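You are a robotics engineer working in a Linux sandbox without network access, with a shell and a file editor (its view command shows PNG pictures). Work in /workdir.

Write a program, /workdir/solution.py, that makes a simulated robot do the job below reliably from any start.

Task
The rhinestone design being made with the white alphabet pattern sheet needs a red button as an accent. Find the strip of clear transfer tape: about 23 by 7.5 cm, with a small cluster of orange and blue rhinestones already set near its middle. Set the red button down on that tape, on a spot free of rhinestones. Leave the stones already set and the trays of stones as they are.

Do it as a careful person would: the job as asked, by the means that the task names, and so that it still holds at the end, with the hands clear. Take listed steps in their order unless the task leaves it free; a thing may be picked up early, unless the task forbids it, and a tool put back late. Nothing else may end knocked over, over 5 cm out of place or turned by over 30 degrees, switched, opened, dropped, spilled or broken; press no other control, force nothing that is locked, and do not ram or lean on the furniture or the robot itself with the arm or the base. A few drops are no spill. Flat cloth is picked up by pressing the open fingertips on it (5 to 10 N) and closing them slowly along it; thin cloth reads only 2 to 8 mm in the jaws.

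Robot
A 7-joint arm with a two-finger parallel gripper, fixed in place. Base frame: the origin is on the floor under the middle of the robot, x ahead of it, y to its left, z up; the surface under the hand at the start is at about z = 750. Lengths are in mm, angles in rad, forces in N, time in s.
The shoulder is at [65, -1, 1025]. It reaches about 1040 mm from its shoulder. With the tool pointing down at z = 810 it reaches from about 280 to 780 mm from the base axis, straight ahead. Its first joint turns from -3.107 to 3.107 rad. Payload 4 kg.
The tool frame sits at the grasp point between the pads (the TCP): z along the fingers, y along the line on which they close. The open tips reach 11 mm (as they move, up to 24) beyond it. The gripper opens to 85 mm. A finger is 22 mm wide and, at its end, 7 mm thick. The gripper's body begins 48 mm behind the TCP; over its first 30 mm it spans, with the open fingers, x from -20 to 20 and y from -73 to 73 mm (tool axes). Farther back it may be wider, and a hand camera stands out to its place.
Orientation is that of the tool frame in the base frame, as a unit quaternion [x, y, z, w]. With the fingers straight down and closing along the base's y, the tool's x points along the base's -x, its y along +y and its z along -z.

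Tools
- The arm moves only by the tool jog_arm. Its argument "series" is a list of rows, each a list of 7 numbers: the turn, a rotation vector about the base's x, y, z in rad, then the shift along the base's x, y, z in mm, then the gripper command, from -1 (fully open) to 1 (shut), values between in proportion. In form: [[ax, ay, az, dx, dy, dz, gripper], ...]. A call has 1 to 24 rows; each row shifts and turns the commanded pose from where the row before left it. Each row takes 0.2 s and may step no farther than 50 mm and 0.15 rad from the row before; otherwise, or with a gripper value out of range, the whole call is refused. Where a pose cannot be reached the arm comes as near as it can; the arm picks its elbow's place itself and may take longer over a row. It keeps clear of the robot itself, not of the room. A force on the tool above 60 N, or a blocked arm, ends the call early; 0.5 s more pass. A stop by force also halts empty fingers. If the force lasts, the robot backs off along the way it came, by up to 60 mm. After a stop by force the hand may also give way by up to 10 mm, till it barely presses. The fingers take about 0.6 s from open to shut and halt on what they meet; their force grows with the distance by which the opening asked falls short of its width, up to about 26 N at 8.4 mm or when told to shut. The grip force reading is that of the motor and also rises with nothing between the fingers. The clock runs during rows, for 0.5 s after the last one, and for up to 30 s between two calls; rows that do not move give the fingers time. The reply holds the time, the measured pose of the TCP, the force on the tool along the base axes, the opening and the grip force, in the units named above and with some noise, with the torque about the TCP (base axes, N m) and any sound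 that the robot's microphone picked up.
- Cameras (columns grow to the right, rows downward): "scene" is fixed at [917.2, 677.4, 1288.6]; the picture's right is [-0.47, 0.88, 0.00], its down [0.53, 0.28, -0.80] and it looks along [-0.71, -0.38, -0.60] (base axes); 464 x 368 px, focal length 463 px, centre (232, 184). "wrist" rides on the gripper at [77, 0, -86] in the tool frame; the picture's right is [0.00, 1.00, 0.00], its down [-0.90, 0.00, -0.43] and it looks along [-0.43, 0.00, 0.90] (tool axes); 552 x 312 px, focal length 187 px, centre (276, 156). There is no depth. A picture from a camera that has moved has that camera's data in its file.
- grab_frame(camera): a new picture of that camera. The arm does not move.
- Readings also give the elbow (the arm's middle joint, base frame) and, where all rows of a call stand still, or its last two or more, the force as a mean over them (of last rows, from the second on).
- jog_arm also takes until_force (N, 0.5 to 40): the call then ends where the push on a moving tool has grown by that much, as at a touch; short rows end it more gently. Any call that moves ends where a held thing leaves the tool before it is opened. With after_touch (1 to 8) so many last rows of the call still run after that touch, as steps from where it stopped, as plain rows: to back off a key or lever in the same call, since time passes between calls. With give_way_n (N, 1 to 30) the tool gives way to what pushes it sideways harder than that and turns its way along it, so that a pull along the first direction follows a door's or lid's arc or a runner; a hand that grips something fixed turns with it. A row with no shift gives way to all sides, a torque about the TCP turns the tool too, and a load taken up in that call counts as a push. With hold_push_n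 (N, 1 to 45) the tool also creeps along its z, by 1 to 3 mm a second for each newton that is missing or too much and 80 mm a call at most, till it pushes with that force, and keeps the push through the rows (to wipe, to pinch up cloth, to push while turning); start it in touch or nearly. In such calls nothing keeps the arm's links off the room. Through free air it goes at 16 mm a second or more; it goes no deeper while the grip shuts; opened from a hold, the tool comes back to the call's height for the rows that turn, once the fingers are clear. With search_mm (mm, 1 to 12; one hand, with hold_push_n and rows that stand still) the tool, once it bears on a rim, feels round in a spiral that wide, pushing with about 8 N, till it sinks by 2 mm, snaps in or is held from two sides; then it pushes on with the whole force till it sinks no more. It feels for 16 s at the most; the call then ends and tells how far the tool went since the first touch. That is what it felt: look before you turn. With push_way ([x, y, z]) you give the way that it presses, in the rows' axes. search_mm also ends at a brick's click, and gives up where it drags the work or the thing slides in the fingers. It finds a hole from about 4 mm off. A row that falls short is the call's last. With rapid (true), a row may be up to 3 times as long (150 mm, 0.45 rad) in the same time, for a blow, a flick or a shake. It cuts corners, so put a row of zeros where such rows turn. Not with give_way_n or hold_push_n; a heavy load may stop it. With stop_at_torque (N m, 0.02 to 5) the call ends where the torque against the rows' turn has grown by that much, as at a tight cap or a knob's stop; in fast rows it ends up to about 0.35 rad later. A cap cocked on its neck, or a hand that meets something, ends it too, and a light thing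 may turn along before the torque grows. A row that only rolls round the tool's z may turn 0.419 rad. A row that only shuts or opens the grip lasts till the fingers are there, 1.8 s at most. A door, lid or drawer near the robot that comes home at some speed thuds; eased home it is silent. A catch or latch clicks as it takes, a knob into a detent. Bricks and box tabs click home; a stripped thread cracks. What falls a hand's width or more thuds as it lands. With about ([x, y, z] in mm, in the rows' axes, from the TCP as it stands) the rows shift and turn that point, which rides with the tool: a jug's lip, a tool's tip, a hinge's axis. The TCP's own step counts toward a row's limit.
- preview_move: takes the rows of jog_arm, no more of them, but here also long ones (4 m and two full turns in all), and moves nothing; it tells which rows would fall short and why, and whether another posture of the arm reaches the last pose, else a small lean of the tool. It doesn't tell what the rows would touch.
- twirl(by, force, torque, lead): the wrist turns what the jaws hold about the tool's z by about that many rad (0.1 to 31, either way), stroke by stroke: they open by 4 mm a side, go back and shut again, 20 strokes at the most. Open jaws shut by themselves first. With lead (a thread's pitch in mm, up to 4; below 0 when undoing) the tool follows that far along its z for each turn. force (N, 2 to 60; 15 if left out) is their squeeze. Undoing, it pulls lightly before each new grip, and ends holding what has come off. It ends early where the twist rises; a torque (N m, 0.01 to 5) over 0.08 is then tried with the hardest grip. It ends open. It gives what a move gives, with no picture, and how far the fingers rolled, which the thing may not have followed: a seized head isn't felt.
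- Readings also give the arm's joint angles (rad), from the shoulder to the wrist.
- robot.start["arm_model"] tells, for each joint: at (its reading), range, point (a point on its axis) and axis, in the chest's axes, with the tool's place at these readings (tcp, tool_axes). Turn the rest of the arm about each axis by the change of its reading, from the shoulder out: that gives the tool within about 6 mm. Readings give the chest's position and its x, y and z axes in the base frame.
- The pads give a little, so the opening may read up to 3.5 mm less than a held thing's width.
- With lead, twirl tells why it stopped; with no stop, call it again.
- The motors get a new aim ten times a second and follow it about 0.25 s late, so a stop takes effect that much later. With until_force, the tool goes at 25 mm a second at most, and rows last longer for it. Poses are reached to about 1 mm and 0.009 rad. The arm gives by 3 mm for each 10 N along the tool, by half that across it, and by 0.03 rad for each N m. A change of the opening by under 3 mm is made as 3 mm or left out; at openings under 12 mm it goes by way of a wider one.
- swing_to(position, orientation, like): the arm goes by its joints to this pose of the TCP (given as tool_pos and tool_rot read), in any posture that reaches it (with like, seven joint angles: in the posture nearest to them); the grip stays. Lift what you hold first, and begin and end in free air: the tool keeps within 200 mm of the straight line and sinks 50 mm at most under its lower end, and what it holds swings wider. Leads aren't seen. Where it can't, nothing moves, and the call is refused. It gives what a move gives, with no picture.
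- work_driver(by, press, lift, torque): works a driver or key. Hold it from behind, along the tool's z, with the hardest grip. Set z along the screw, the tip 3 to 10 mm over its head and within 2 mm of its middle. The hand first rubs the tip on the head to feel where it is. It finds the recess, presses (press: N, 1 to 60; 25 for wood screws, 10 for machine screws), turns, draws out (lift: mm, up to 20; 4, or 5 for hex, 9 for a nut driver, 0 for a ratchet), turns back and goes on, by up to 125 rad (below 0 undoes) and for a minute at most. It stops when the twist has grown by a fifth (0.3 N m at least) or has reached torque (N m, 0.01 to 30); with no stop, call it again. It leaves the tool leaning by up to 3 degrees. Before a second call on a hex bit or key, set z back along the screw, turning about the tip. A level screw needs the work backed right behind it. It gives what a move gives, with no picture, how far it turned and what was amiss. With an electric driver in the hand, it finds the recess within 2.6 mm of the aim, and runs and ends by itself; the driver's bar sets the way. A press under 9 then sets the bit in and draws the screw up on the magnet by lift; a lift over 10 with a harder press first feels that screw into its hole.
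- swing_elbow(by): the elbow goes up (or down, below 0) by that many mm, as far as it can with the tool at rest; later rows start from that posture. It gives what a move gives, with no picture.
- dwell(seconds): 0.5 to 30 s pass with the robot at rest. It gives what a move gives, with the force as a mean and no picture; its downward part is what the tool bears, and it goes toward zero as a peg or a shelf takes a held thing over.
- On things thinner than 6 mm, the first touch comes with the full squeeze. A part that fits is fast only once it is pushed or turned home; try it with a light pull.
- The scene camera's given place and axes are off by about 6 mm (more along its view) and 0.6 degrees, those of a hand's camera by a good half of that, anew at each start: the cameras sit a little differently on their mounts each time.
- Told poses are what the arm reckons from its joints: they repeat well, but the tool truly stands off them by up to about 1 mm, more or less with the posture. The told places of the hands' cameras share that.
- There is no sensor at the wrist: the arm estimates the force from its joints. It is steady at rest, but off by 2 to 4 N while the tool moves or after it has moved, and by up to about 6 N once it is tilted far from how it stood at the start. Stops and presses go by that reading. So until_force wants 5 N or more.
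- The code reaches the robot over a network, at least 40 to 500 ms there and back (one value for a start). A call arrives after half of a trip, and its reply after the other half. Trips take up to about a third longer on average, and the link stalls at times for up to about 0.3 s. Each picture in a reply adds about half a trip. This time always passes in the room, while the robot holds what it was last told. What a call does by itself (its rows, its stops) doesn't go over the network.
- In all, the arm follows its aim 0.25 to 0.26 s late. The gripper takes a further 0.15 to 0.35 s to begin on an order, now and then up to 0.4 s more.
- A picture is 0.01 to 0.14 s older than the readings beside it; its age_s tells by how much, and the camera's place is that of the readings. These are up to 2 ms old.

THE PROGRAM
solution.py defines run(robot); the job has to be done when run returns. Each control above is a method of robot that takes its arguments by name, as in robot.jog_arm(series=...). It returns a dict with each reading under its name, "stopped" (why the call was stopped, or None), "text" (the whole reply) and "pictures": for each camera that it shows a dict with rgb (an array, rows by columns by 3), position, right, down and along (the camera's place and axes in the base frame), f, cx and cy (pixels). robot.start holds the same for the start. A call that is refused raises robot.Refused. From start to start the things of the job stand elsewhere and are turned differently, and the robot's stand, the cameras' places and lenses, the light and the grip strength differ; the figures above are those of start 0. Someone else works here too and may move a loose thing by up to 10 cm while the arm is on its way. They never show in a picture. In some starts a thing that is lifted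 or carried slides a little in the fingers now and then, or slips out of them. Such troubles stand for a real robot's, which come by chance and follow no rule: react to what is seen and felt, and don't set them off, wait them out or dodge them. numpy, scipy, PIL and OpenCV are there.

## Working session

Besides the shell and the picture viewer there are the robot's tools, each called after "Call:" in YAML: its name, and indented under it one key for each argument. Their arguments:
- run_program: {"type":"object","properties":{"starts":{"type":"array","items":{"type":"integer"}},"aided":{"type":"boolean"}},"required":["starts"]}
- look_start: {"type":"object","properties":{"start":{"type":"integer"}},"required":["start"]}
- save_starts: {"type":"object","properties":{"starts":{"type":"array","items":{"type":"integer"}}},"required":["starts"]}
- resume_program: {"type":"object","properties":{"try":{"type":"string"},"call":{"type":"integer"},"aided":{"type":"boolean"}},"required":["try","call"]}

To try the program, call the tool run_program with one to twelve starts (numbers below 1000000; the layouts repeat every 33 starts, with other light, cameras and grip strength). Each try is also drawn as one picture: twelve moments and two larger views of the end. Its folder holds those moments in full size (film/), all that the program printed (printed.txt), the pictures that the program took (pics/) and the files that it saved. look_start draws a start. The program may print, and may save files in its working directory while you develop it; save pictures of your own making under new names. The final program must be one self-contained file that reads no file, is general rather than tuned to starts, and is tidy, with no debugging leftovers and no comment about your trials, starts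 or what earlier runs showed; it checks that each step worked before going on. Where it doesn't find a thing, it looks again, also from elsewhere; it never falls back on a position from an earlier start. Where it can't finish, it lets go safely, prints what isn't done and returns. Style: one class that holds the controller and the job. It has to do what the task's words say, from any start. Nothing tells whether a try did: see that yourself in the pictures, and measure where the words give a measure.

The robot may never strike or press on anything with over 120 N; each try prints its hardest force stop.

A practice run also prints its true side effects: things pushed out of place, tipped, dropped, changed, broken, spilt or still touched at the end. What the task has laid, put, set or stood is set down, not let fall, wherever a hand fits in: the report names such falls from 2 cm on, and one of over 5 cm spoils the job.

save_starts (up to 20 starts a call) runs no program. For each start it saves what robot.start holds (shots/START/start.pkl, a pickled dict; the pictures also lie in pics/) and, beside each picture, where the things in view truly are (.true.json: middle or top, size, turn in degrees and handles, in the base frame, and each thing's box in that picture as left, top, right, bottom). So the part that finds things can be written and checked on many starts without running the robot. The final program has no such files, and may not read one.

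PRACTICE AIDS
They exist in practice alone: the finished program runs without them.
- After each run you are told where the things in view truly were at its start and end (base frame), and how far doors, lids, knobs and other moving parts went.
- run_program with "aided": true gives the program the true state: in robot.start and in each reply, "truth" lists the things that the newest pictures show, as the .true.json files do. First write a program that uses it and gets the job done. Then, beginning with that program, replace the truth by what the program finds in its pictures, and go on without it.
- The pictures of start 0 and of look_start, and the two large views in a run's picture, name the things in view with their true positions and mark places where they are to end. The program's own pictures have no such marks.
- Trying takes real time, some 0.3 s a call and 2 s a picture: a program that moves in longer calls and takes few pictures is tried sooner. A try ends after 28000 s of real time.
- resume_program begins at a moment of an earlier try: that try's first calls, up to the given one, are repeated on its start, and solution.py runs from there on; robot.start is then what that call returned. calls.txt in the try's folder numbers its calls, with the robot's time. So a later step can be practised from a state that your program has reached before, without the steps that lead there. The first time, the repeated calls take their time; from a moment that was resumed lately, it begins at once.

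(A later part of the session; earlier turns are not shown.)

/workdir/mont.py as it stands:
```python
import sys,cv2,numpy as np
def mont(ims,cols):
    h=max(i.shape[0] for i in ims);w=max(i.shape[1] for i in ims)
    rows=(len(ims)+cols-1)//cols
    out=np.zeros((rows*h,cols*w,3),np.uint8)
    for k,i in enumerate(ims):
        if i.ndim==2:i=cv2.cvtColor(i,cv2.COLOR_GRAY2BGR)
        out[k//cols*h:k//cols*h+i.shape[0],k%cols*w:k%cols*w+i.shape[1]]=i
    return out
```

View /workdir/v/scene0.png

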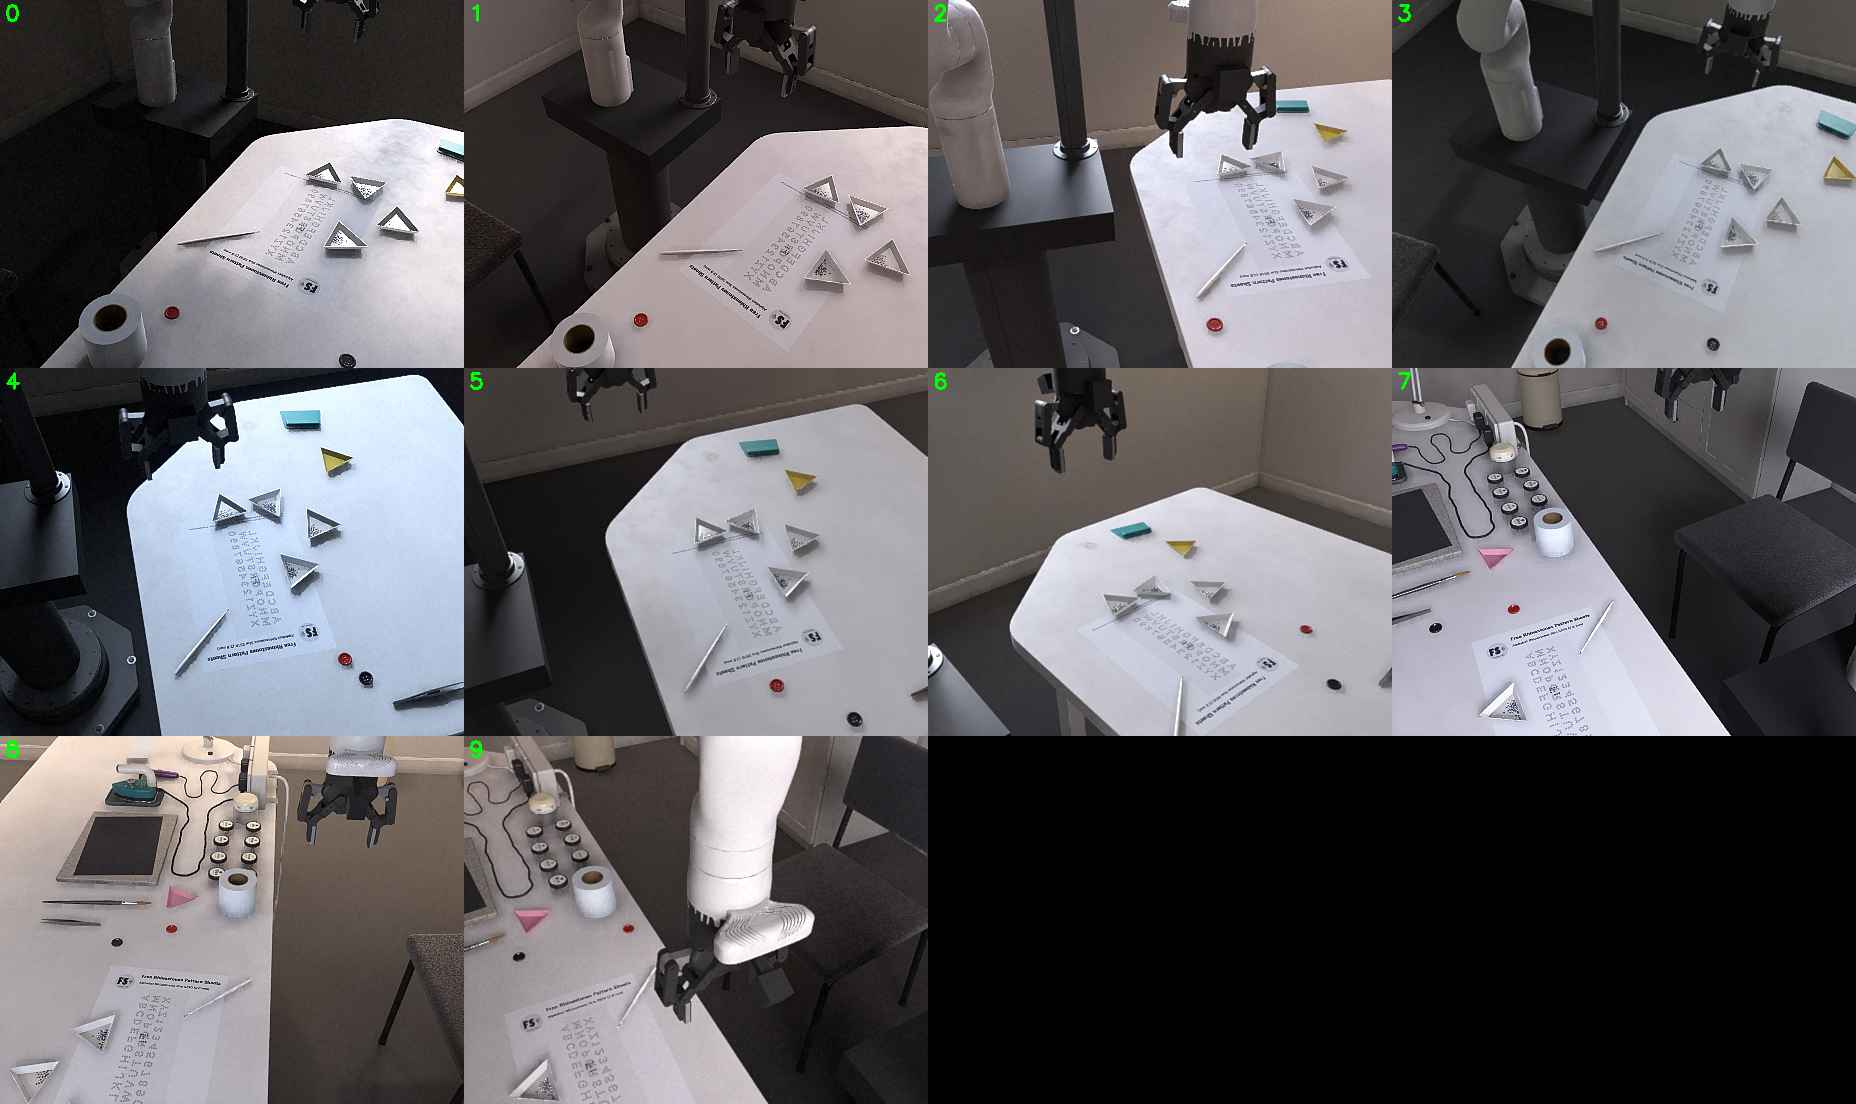

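View /workdir/v/wrist0.png

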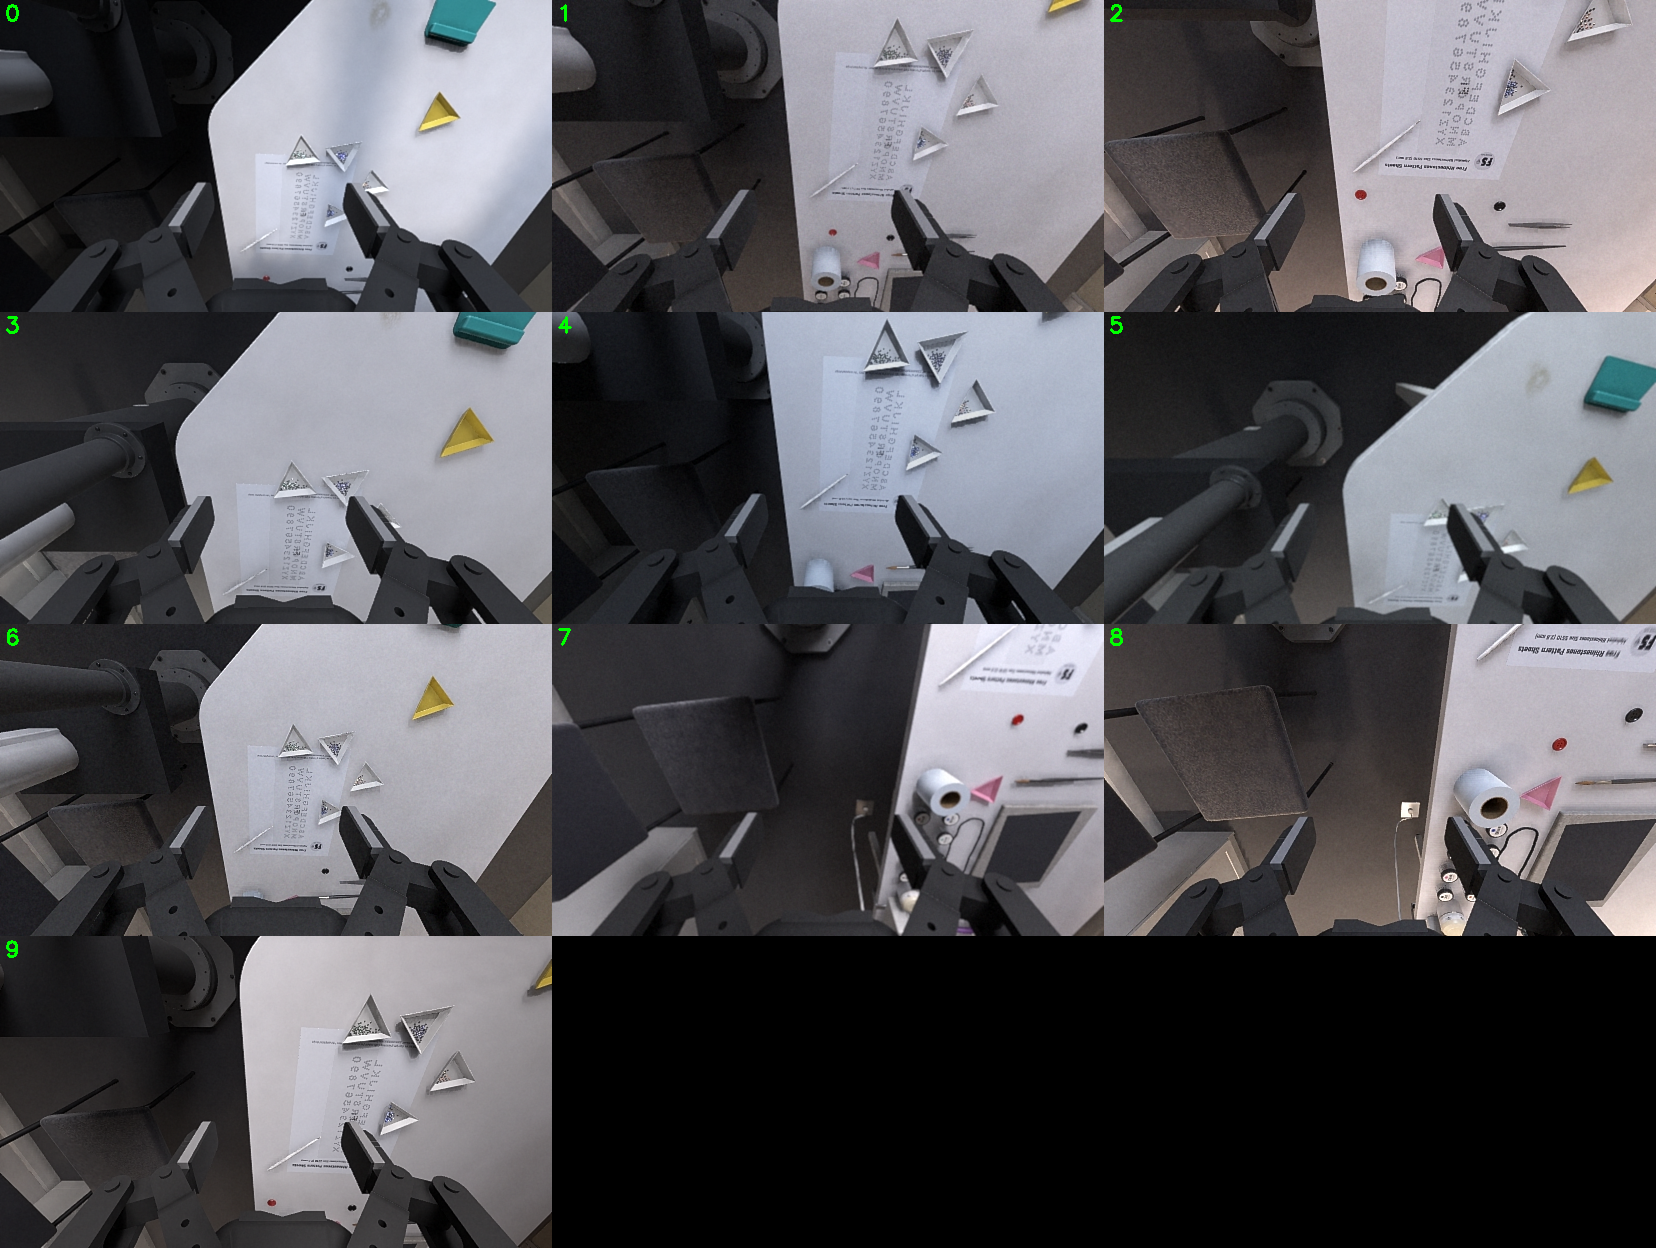

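View /workdir/v/scene1.png

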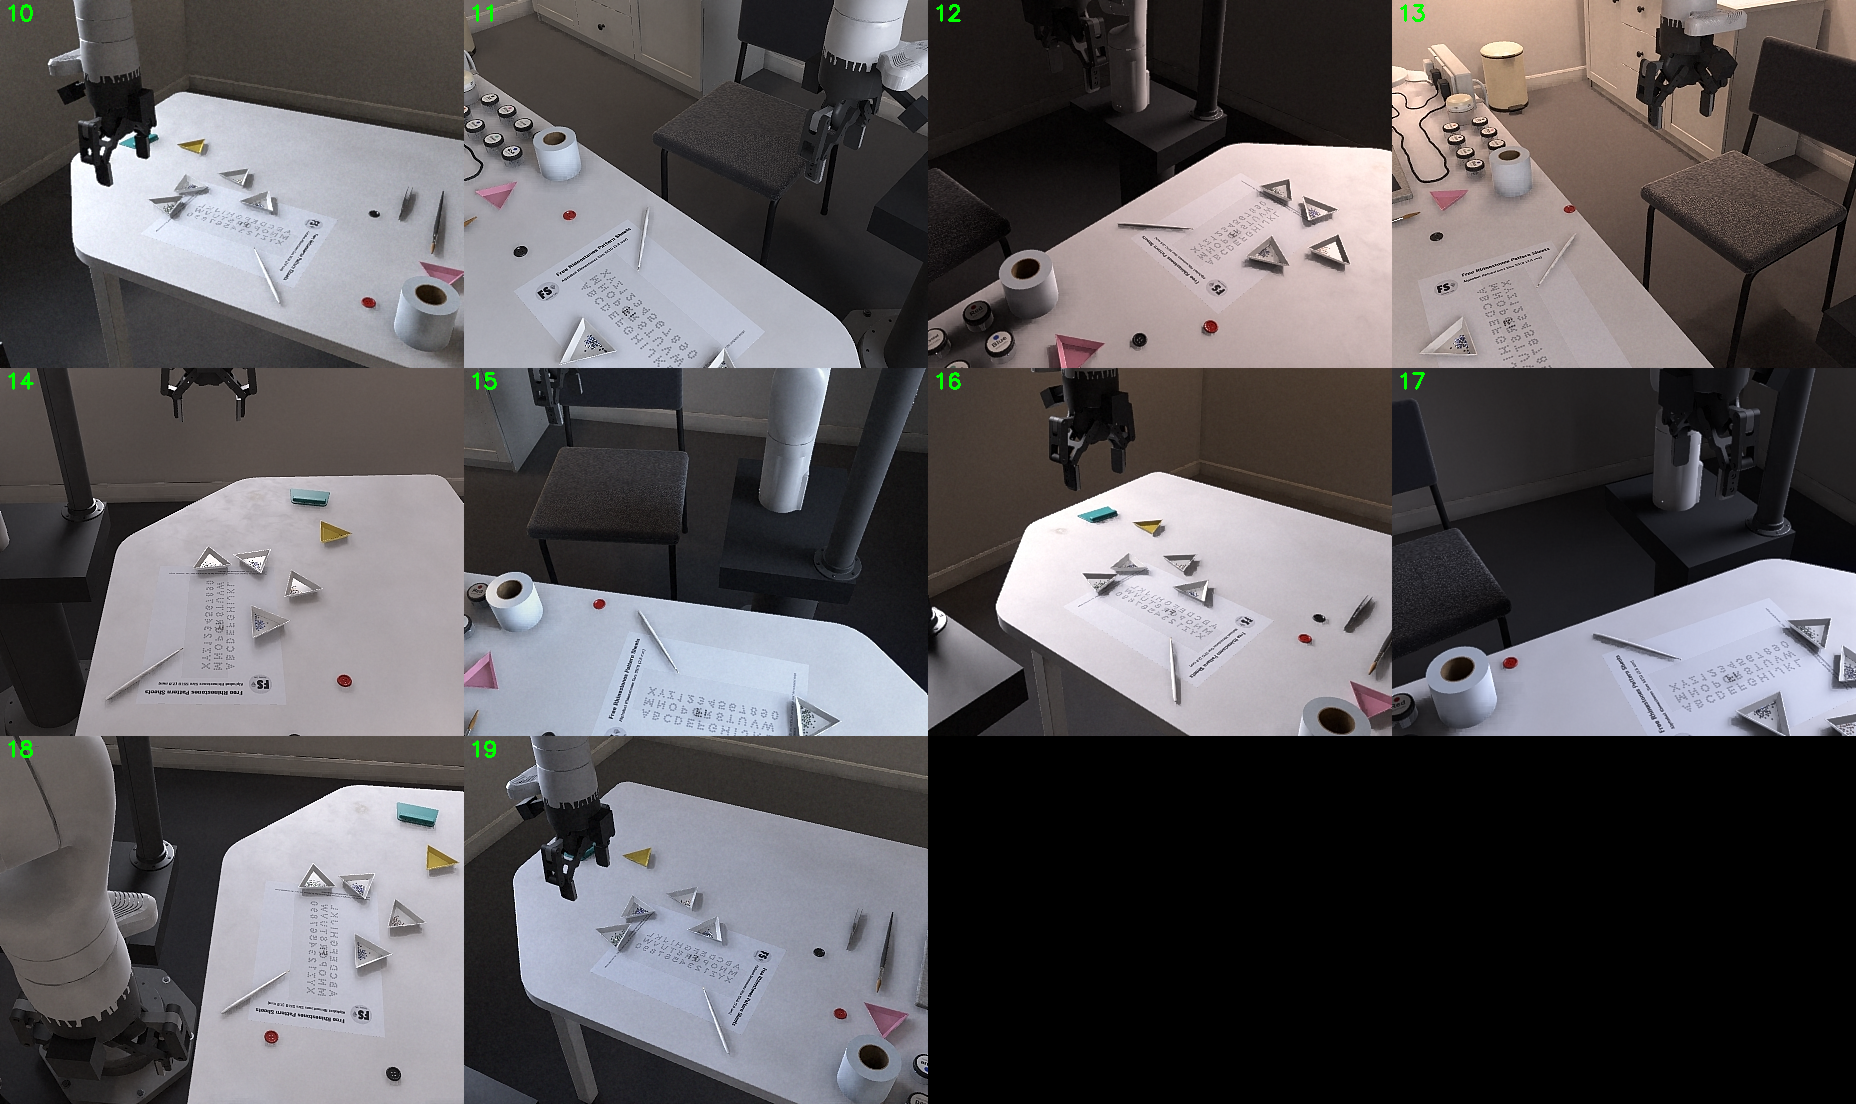

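```bash
cd /workdir; python3 -c "
import pickle,json
for s in range(20):
    for c in ['scene','wrist']:
        T=json.load(open(f'shots/{s}/pics/000_{c}.true.json'))['things']
        print(s,c,[(x['centre'],x['yaw'],x.get('box')) for x in T if x['name']=='button'])
print(set(x['name'] for s in range(20) for c in ['scene','wrist'] for x in json.load(open(f'shots/{s}/pics/000_{c}.true.json'))['things']))
" | sed 's/\.0//g'
```

```text
0 scene [([604, 414, 752], -63, [164, 306, 180, 320])]
0 wrist [([604, 414, 752], -63, None)]
1 scene [([445, 452, 752], -156, [170, 313, 184, 327]), ([464, 600, 752], 180, None)]
1 wrist [([445, 452, 752], -156, [277, 229, 285, 236]), ([464, 600, 752], 180, [334, 234, 343, 241])]
2 scene [([435, 307, 752], 36, [278, 317, 295, 332]), ([460, 565, 752], 180, None)]
2 wrist [([435, 307, 752], 36, [251, 190, 263, 200]), ([460, 565, 752], 180, [390, 201, 402, 211])]
3 scene [([403, 365, 752], -59, [203, 317, 216, 330])]
3 wrist [([403, 365, 752], -59, None)]
4 scene [([424, 603, 752], 112, [338, 284, 352, 298]), ([460, 622, 752], 180, [358, 303, 373, 317])]
4 wrist [([424, 603, 752], 112, None), ([460, 622, 752], 180, None)]
5 scene [([323, 524, 752], -31, [305, 311, 320, 324])]
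5 wrist [([323, 524, 752], -31, None)]
6 scene [([310, 682, 752], 99, [371, 257, 385, 266])]
6 wrist [([310, 682, 752], 99, None)]
7 scene [([445, 464, 752], 99, [116, 237, 128, 246])]
7 wrist [([445, 464, 752], 99, [459, 90, 472, 102])]
8 scene [([505, 607, 752], 0, [166, 189, 177, 197]), ([460, 702, 752], 180, [111, 202, 123, 211])]
8 wrist [([505, 607, 752], 0, [448, 114, 463, 127]), ([460, 702, 752], 180, [521, 84, 539, 99])]
9 scene [([545, 405, 752], -122, [159, 188, 171, 197])]
9 wrist [([545, 405, 752], -122, [267, 263, 276, 270])]
10 scene [([606, 506, 752], -146, [361, 297, 376, 308])]
10 wrist [([606, 506, 752], -146, None)]
11 scene [([520, 600, 752], 180, [99, 210, 112, 220])]
11 wrist [([520, 600, 752], 180, [354, 262, 364, 269])]
12 scene [([428, 605, 752], -26, [275, 320, 290, 334]), ([516, 550, 752], 180, [204, 333, 220, 347])]
12 wrist [([428, 605, 752], -26, [428, 112, 441, 123]), ([516, 550, 752], 180, [389, 154, 399, 163])]
13 scene [([558, 425, 752], -22, [172, 205, 184, 213]), ([595, 650, 752], 180, [38, 232, 51, 241])]
13 wrist [([558, 425, 752], -22, [347, 183, 359, 191]), ([595, 650, 752], 180, [459, 200, 472, 209])]
14 scene [([417, 637, 752], 160, [337, 306, 352, 319])]
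14 wrist [([417, 637, 752], 160, None)]
15 scene [([358, 344, 752], 16, [129, 231, 142, 242])]
15 wrist [([358, 344, 752], 16, [382, 60, 396, 74])]
16 scene [([465, 534, 752], 160, [370, 266, 384, 276]), ([460, 600, 752], 180, [384, 246, 398, 255])]
16 wrist [([465, 534, 752], 160, [332, 230, 340, 237]), ([460, 600, 752], 180, None)]
17 scene [([515, 294, 752], -138, [111, 289, 126, 301])]
17 wrist [([515, 294, 752], -138, [241, 205, 250, 212])]
18 scene [([319, 426, 752], 94, [264, 294, 279, 308]), ([360, 605, 752], 180, [386, 331, 401, 345])]
18 wrist [([319, 426, 752], 94, [382, 0, 398, 10]), ([360, 605, 752], 180, [493, 26, 510, 43])]
19 scene [([527, 543, 752], -69, [370, 272, 383, 283]), ([460, 665, 752], 180, [349, 212, 361, 221])]
19 wrist [([527, 543, 752], -69, [295, 279, 304, 284]), ([460, 665, 752], 180, [348, 261, 357, 268])]
{'tray of orange stones', 'pot lid', 'roll of transfer tape', 'tray of blue stones', 'button', 'tweezers', 'tweezer leg', 'pattern sheet', 'red stone pot', 'stone brush', 'squeegee', 'tray of green stones', 'wax picker', 'yellow sorting tray', 'kitchen timer', 'transfer tape', 'dial', 'crystal stone pot', 'pink sorting tray', 'tray of purple stones'}
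```

Call:
save_starts:
  starts: [20,21,22,23,24,25,26,27,28,29,30,31,32]

```text
shots/20: start.pkl, pics/000_scene.true.json, pics/000_wrist.true.json
shots/21: start.pkl, pics/000_scene.true.json, pics/000_wrist.true.json
shots/22: start.pkl, pics/000_scene.true.json, pics/000_wrist.true.json
shots/23: start.pkl, pics/000_scene.true.json, pics/000_wrist.true.json
shots/24: start.pkl, pics/000_scene.true.json, pics/000_wrist.true.json
shots/25: start.pkl, pics/000_scene.true.json, pics/000_wrist.true.json
shots/26: start.pkl, pics/000_scene.true.json, pics/000_wrist.true.json
shots/27: start.pkl, pics/000_scene.true.json, pics/000_wrist.true.json
shots/28: start.pkl, pics/000_scene.true.json, pics/000_wrist.true.json
shots/29: start.pkl, pics/000_scene.true.json, pics/000_wrist.true.json
shots/30: start.pkl, pics/000_scene.true.json, pics/000_wrist.true.json
shots/31: start.pkl, pics/000_scene.true.json, pics/000_wrist.true.json
shots/32: start.pkl, pics/000_scene.true.json, pics/000_wrist.true.json
```

```bash
cd /workdir; cat > util.py <<'E'
import pickle,json,numpy as np,cv2
from mont import mont
def load(s):
    D=pickle.load(open(f'shots/{s}/start.pkl','rb'))
    T=[]
    for c in ['scene','wrist']:
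        for x in json.load(open(f'shots/{s}/pics/000_{c}.true.json'))['things']:
            if not any(y['name']==x['name'] and y['centre']==x['centre'] for y in T):T.append(x)
    return D,T
def get(T,n): return next((x for x in T if x['name']==n),None)
def proj(p,P):
    d=np.asarray(P,float)-np.asarray(p['position']);z=d@np.asarray(p['along'])
    return np.stack([p['cx']+p['f']*(d@np.asarray(p['right']))/z,p['cy']+p['f']*(d@np.asarray(p['down']))/z],-1)
def ortho(p,x0,x1,y0,y1,res,z=750):
    X,Y=np.meshgrid(np.arange(x0,x1,res),np.arange(y1,y0,-res))
    uv=proj(p,np.stack([X,Y,np.full_like(X,z,dtype=float)],-1)).astype(np.float32)-.5
    return cv2.remap(p['rgb'],uv[...,0],uv[...,1],cv2.INTER_CUBIC)
E
python3 -c "
from util import *
for s in range(33):
    D,T=load(s);t=get(T,'transfer tape');sh=get(T,'pattern sheet');c=np.array(t['centre']);b=get(T,'button')
    o=np.array(t['own_corners']);d=o[0]-o[1]
    print(s,'tape',c,round(np.degrees(np.arctan2(d[1],d[0])),1),'sheet',sh and np.array(sh['centre'])-c,'btn',b['centre'],np.array(b['centre'])-c,'r',round(np.hypot(*b['centre'][:2])),'tool',D['tool_pos'],[ (x['name'],round(np.linalg.norm(np.array(x['centre'])-b['centre']))) for x in T if x is not b and np.linalg.norm(np.array(x['centre'])-b['centre'])<110])
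ims=[]
for s in range(20,33):
    D,T=load(s);i=D['pictures']['scene']['rgb'][...,::-1].copy();cv2.putText(i,str(s),(5,20),0,.7,(0,255,0),2);ims.append(i)
cv2.imwrite('v/scene2.png',mont(ims,4))
ims=[]
for s,c in [(2,'wrist'),(9,'wrist'),(4,'wrist'),(11,'scene'),(13,'scene'),(4,'scene')]:
    D,T=load(s);t=get(T,'transfer tape');x,y,_=t['centre']
    i=ortho(D['pictures'][c],x-200,x+200,y-130,y+170,.5)[...,::-1].copy()
    for q in t['corners']: cv2.circle(i,(int((q[0]-x+200)*2),int((y+170-q[1])*2)),3,(0,0,255),-1)
    ims.append(i)
cv2.imwrite('v/o.png',mont(ims,2))
"
```

```text
0 tape [341. 488. 750.] -1.8 sheet [ 9. 12.  0.] btn [604.0, 414.0, 752.0] [263. -74.   2.] r 732 tool [111.1, 446.1, 1007.0] []
1 tape [191. 538. 750.] -1.8 sheet [ 9. 12.  0.] btn [445.0, 452.0, 752.0] [254. -86.   2.] r 634 tool [143.9, 436.0, 1011.6] []
2 tape [241. 438. 750.] -1.8 sheet [ 9. 12.  0.] btn [435.0, 307.0, 752.0] [ 194. -131.    2.] r 532 tool [307.7, 333.5, 941.5] [('wax picker', 101)]
3 tape [141. 438. 750.] -1.8 sheet [ 9. 12.  0.] btn [403.0, 365.0, 752.0] [262. -73.   2.] r 544 tool [-82.7, 419.8, 929.6] []
4 tape [241. 488. 750.] -1.8 sheet [ 9. 12.  0.] btn [424.0, 603.0, 752.0] [183. 115.   2.] r 737 tool [204.4, 411.8, 995.8] [('button', 41)]
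5 tape [141. 538. 750.] -1.8 sheet [ 9. 12.  0.] btn [323.0, 524.0, 752.0] [182. -14.   2.] r 616 tool [-157.3, 432.0, 950.6] []
6 tape [191. 488. 750.] -1.8 sheet [ 9. 12.  0.] btn [310.0, 682.0, 752.0] [119. 194.   2.] r 749 tool [23.0, 459.4, 1027.1] []
7 tape [241. 438. 750.] -1.8 sheet None btn [445.0, 464.0, 752.0] [204.  26.   2.] r 643 tool [476.1, 98.5, 1039.4] []
8 tape [241. 588. 750.] -1.8 sheet [ 9. 12.  0.] btn [505.0, 607.0, 752.0] [264.  19.   2.] r 790 tool [505.1, 314.5, 968.8] [('pink sorting tray', 92), ('button', 105)]
9 tape [291. 538. 750.] -1.8 sheet [ 9. 12.  0.] btn [545.0, 405.0, 752.0] [ 254. -133.    2.] r 679 tool [194.1, 417.1, 950.9] []
10 tape [341. 588. 750.] -1.8 sheet [ 9. 12.  0.] btn [606.0, 506.0, 752.0] [265. -82.   2.] r 789 tool [236.0, 439.7, 932.1] []
11 tape [291. 638. 750.] -1.8 sheet [ 9. 12.  0.] btn [520.0, 600.0, 752.0] [229. -38.   2.] r 794 tool [172.3, 407.2, 956.1] []
12 tape [241. 488. 750.] -1.8 sheet [ 9. 12.  0.] btn [428.0, 605.0, 752.0] [187. 117.   2.] r 741 tool [410.5, 294.3, 1032.7] [('button', 104)]
13 tape [341. 588. 750.] -1.8 sheet [ 9. 12.  0.] btn [558.0, 425.0, 752.0] [ 217. -163.    2.] r 701 tool [431.2, 284.2, 953.0] []
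14 tape [291. 438. 750.] -1.8 sheet [ 9. 12.  0.] btn [417.0, 637.0, 752.0] [126. 199.   2.] r 761 tool [96.3, 449.4, 1023.8] []
15 tape [141. 488. 750.] -1.8 sheet None btn [358.0, 344.0, 752.0] [ 217. -144.    2.] r 496 tool [435.0, 148.6, 1019.2] []
16 tape [241. 438. 750.] -1.8 sheet [ 9. 12.  0.] btn [465.0, 534.0, 752.0] [224.  96.   2.] r 708 tool [171.2, 383.0, 1002.9] [('button', 66)]
17 tape [241. 438. 750.] -1.8 sheet [ 9. 12.  0.] btn [515.0, 294.0, 752.0] [ 274. -144.    2.] r 593 tool [273.6, 370.6, 1028.9] [('roll of transfer tape', 87)]
18 tape [141. 488. 750.] -1.8 sheet None btn [319.0, 426.0, 752.0] [178. -62.   2.] r 532 tool [474.6, 266.1, 1003.8] [('wax picker', 81)]
19 tape [241. 538. 750.] -1.8 sheet [ 9. 12.  0.] btn [527.0, 543.0, 752.0] [286.   5.   2.] r 757 tool [110.2, 478.1, 952.2] []
20 tape [291. 488. 750.] -1.8 sheet [ 9. 12.  0.] btn [542.0, 342.0, 752.0] [ 251. -146.    2.] r 641 tool [322.7, 364.1, 1025.8] [('roll of transfer tape', 107)]
21 tape [291. 488. 750.] -1.8 sheet [ 9. 12.  0.] btn [567.0, 431.0, 752.0] [276. -57.   2.] r 712 tool [263.9, 376.5, 980.6] [('roll of transfer tape', 88)]
22 tape [191. 488. 750.] -1.8 sheet None btn [468.0, 552.0, 752.0] [277.  64.   2.] r 724 tool [495.3, 223.7, 973.1] [('pink sorting tray', 95)]
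23 tape [241. 488. 750.] -1.8 sheet [ 9. 12.  0.] btn [453.0, 509.0, 752.0] [212.  21.   2.] r 681 tool [485.4, 245.5, 1001.4] []
24 tape [291. 538. 750.] -1.8 sheet [ 9. 12.  0.] btn [507.0, 514.0, 752.0] [216. -24.   2.] r 722 tool [287.2, 461.3, 939.5] [('button', 101)]
25 tape [762.  41. 750.] 88.2 sheet [-12.   9.   0.] btn [510.0, 212.0, 752.0] [-252.  171.    2.] r 552 tool [438.6, 141.0, 1022.1] [('tweezer leg', 99), ('tweezers', 101)]
26 tape [141. 488. 750.] -1.8 sheet [ 9. 12.  0.] btn [332.0, 625.0, 752.0] [191. 137.   2.] r 708 tool [149.4, 434.7, 1029.1] [('button', 107)]
27 tape [241. 588. 750.] -1.8 sheet None btn [509.0, 475.0, 752.0] [ 268. -113.    2.] r 696 tool [476.3, 261.6, 1037.1] [('roll of transfer tape', 83)]
28 tape [291. 438. 750.] -1.8 sheet [ 9. 12.  0.] btn [471.0, 558.0, 752.0] [180. 120.   2.] r 730 tool [502.1, 207.8, 941.7] [('button', 96)]
29 tape [291. 438. 750.] -1.8 sheet [ 9. 12.  0.] btn [560.0, 464.0, 752.0] [269.  26.   2.] r 727 tool [515.9, 171.1, 932.9] [('pink sorting tray', 88)]
30 tape [488. -91. 750.] -91.5 sheet [12. -9.  0.] btn [717.0, -214.0, 752.0] [ 229. -123.    2.] r 748 tool [578.6, -240.5, 938.5] []
31 tape [341. 538. 750.] -1.8 sheet [ 9. 12.  0.] btn [571.0, 515.0, 752.0] [230. -23.   2.] r 769 tool [296.7, 421.6, 987.2] [('button', 86)]
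32 tape [409. 281. 750.] -46.8 sheet [15.  2.  0.] btn [627.0, 369.0, 752.0] [218.  88.   2.] r 728 tool [331.9, 308.8, 965.0] []
```

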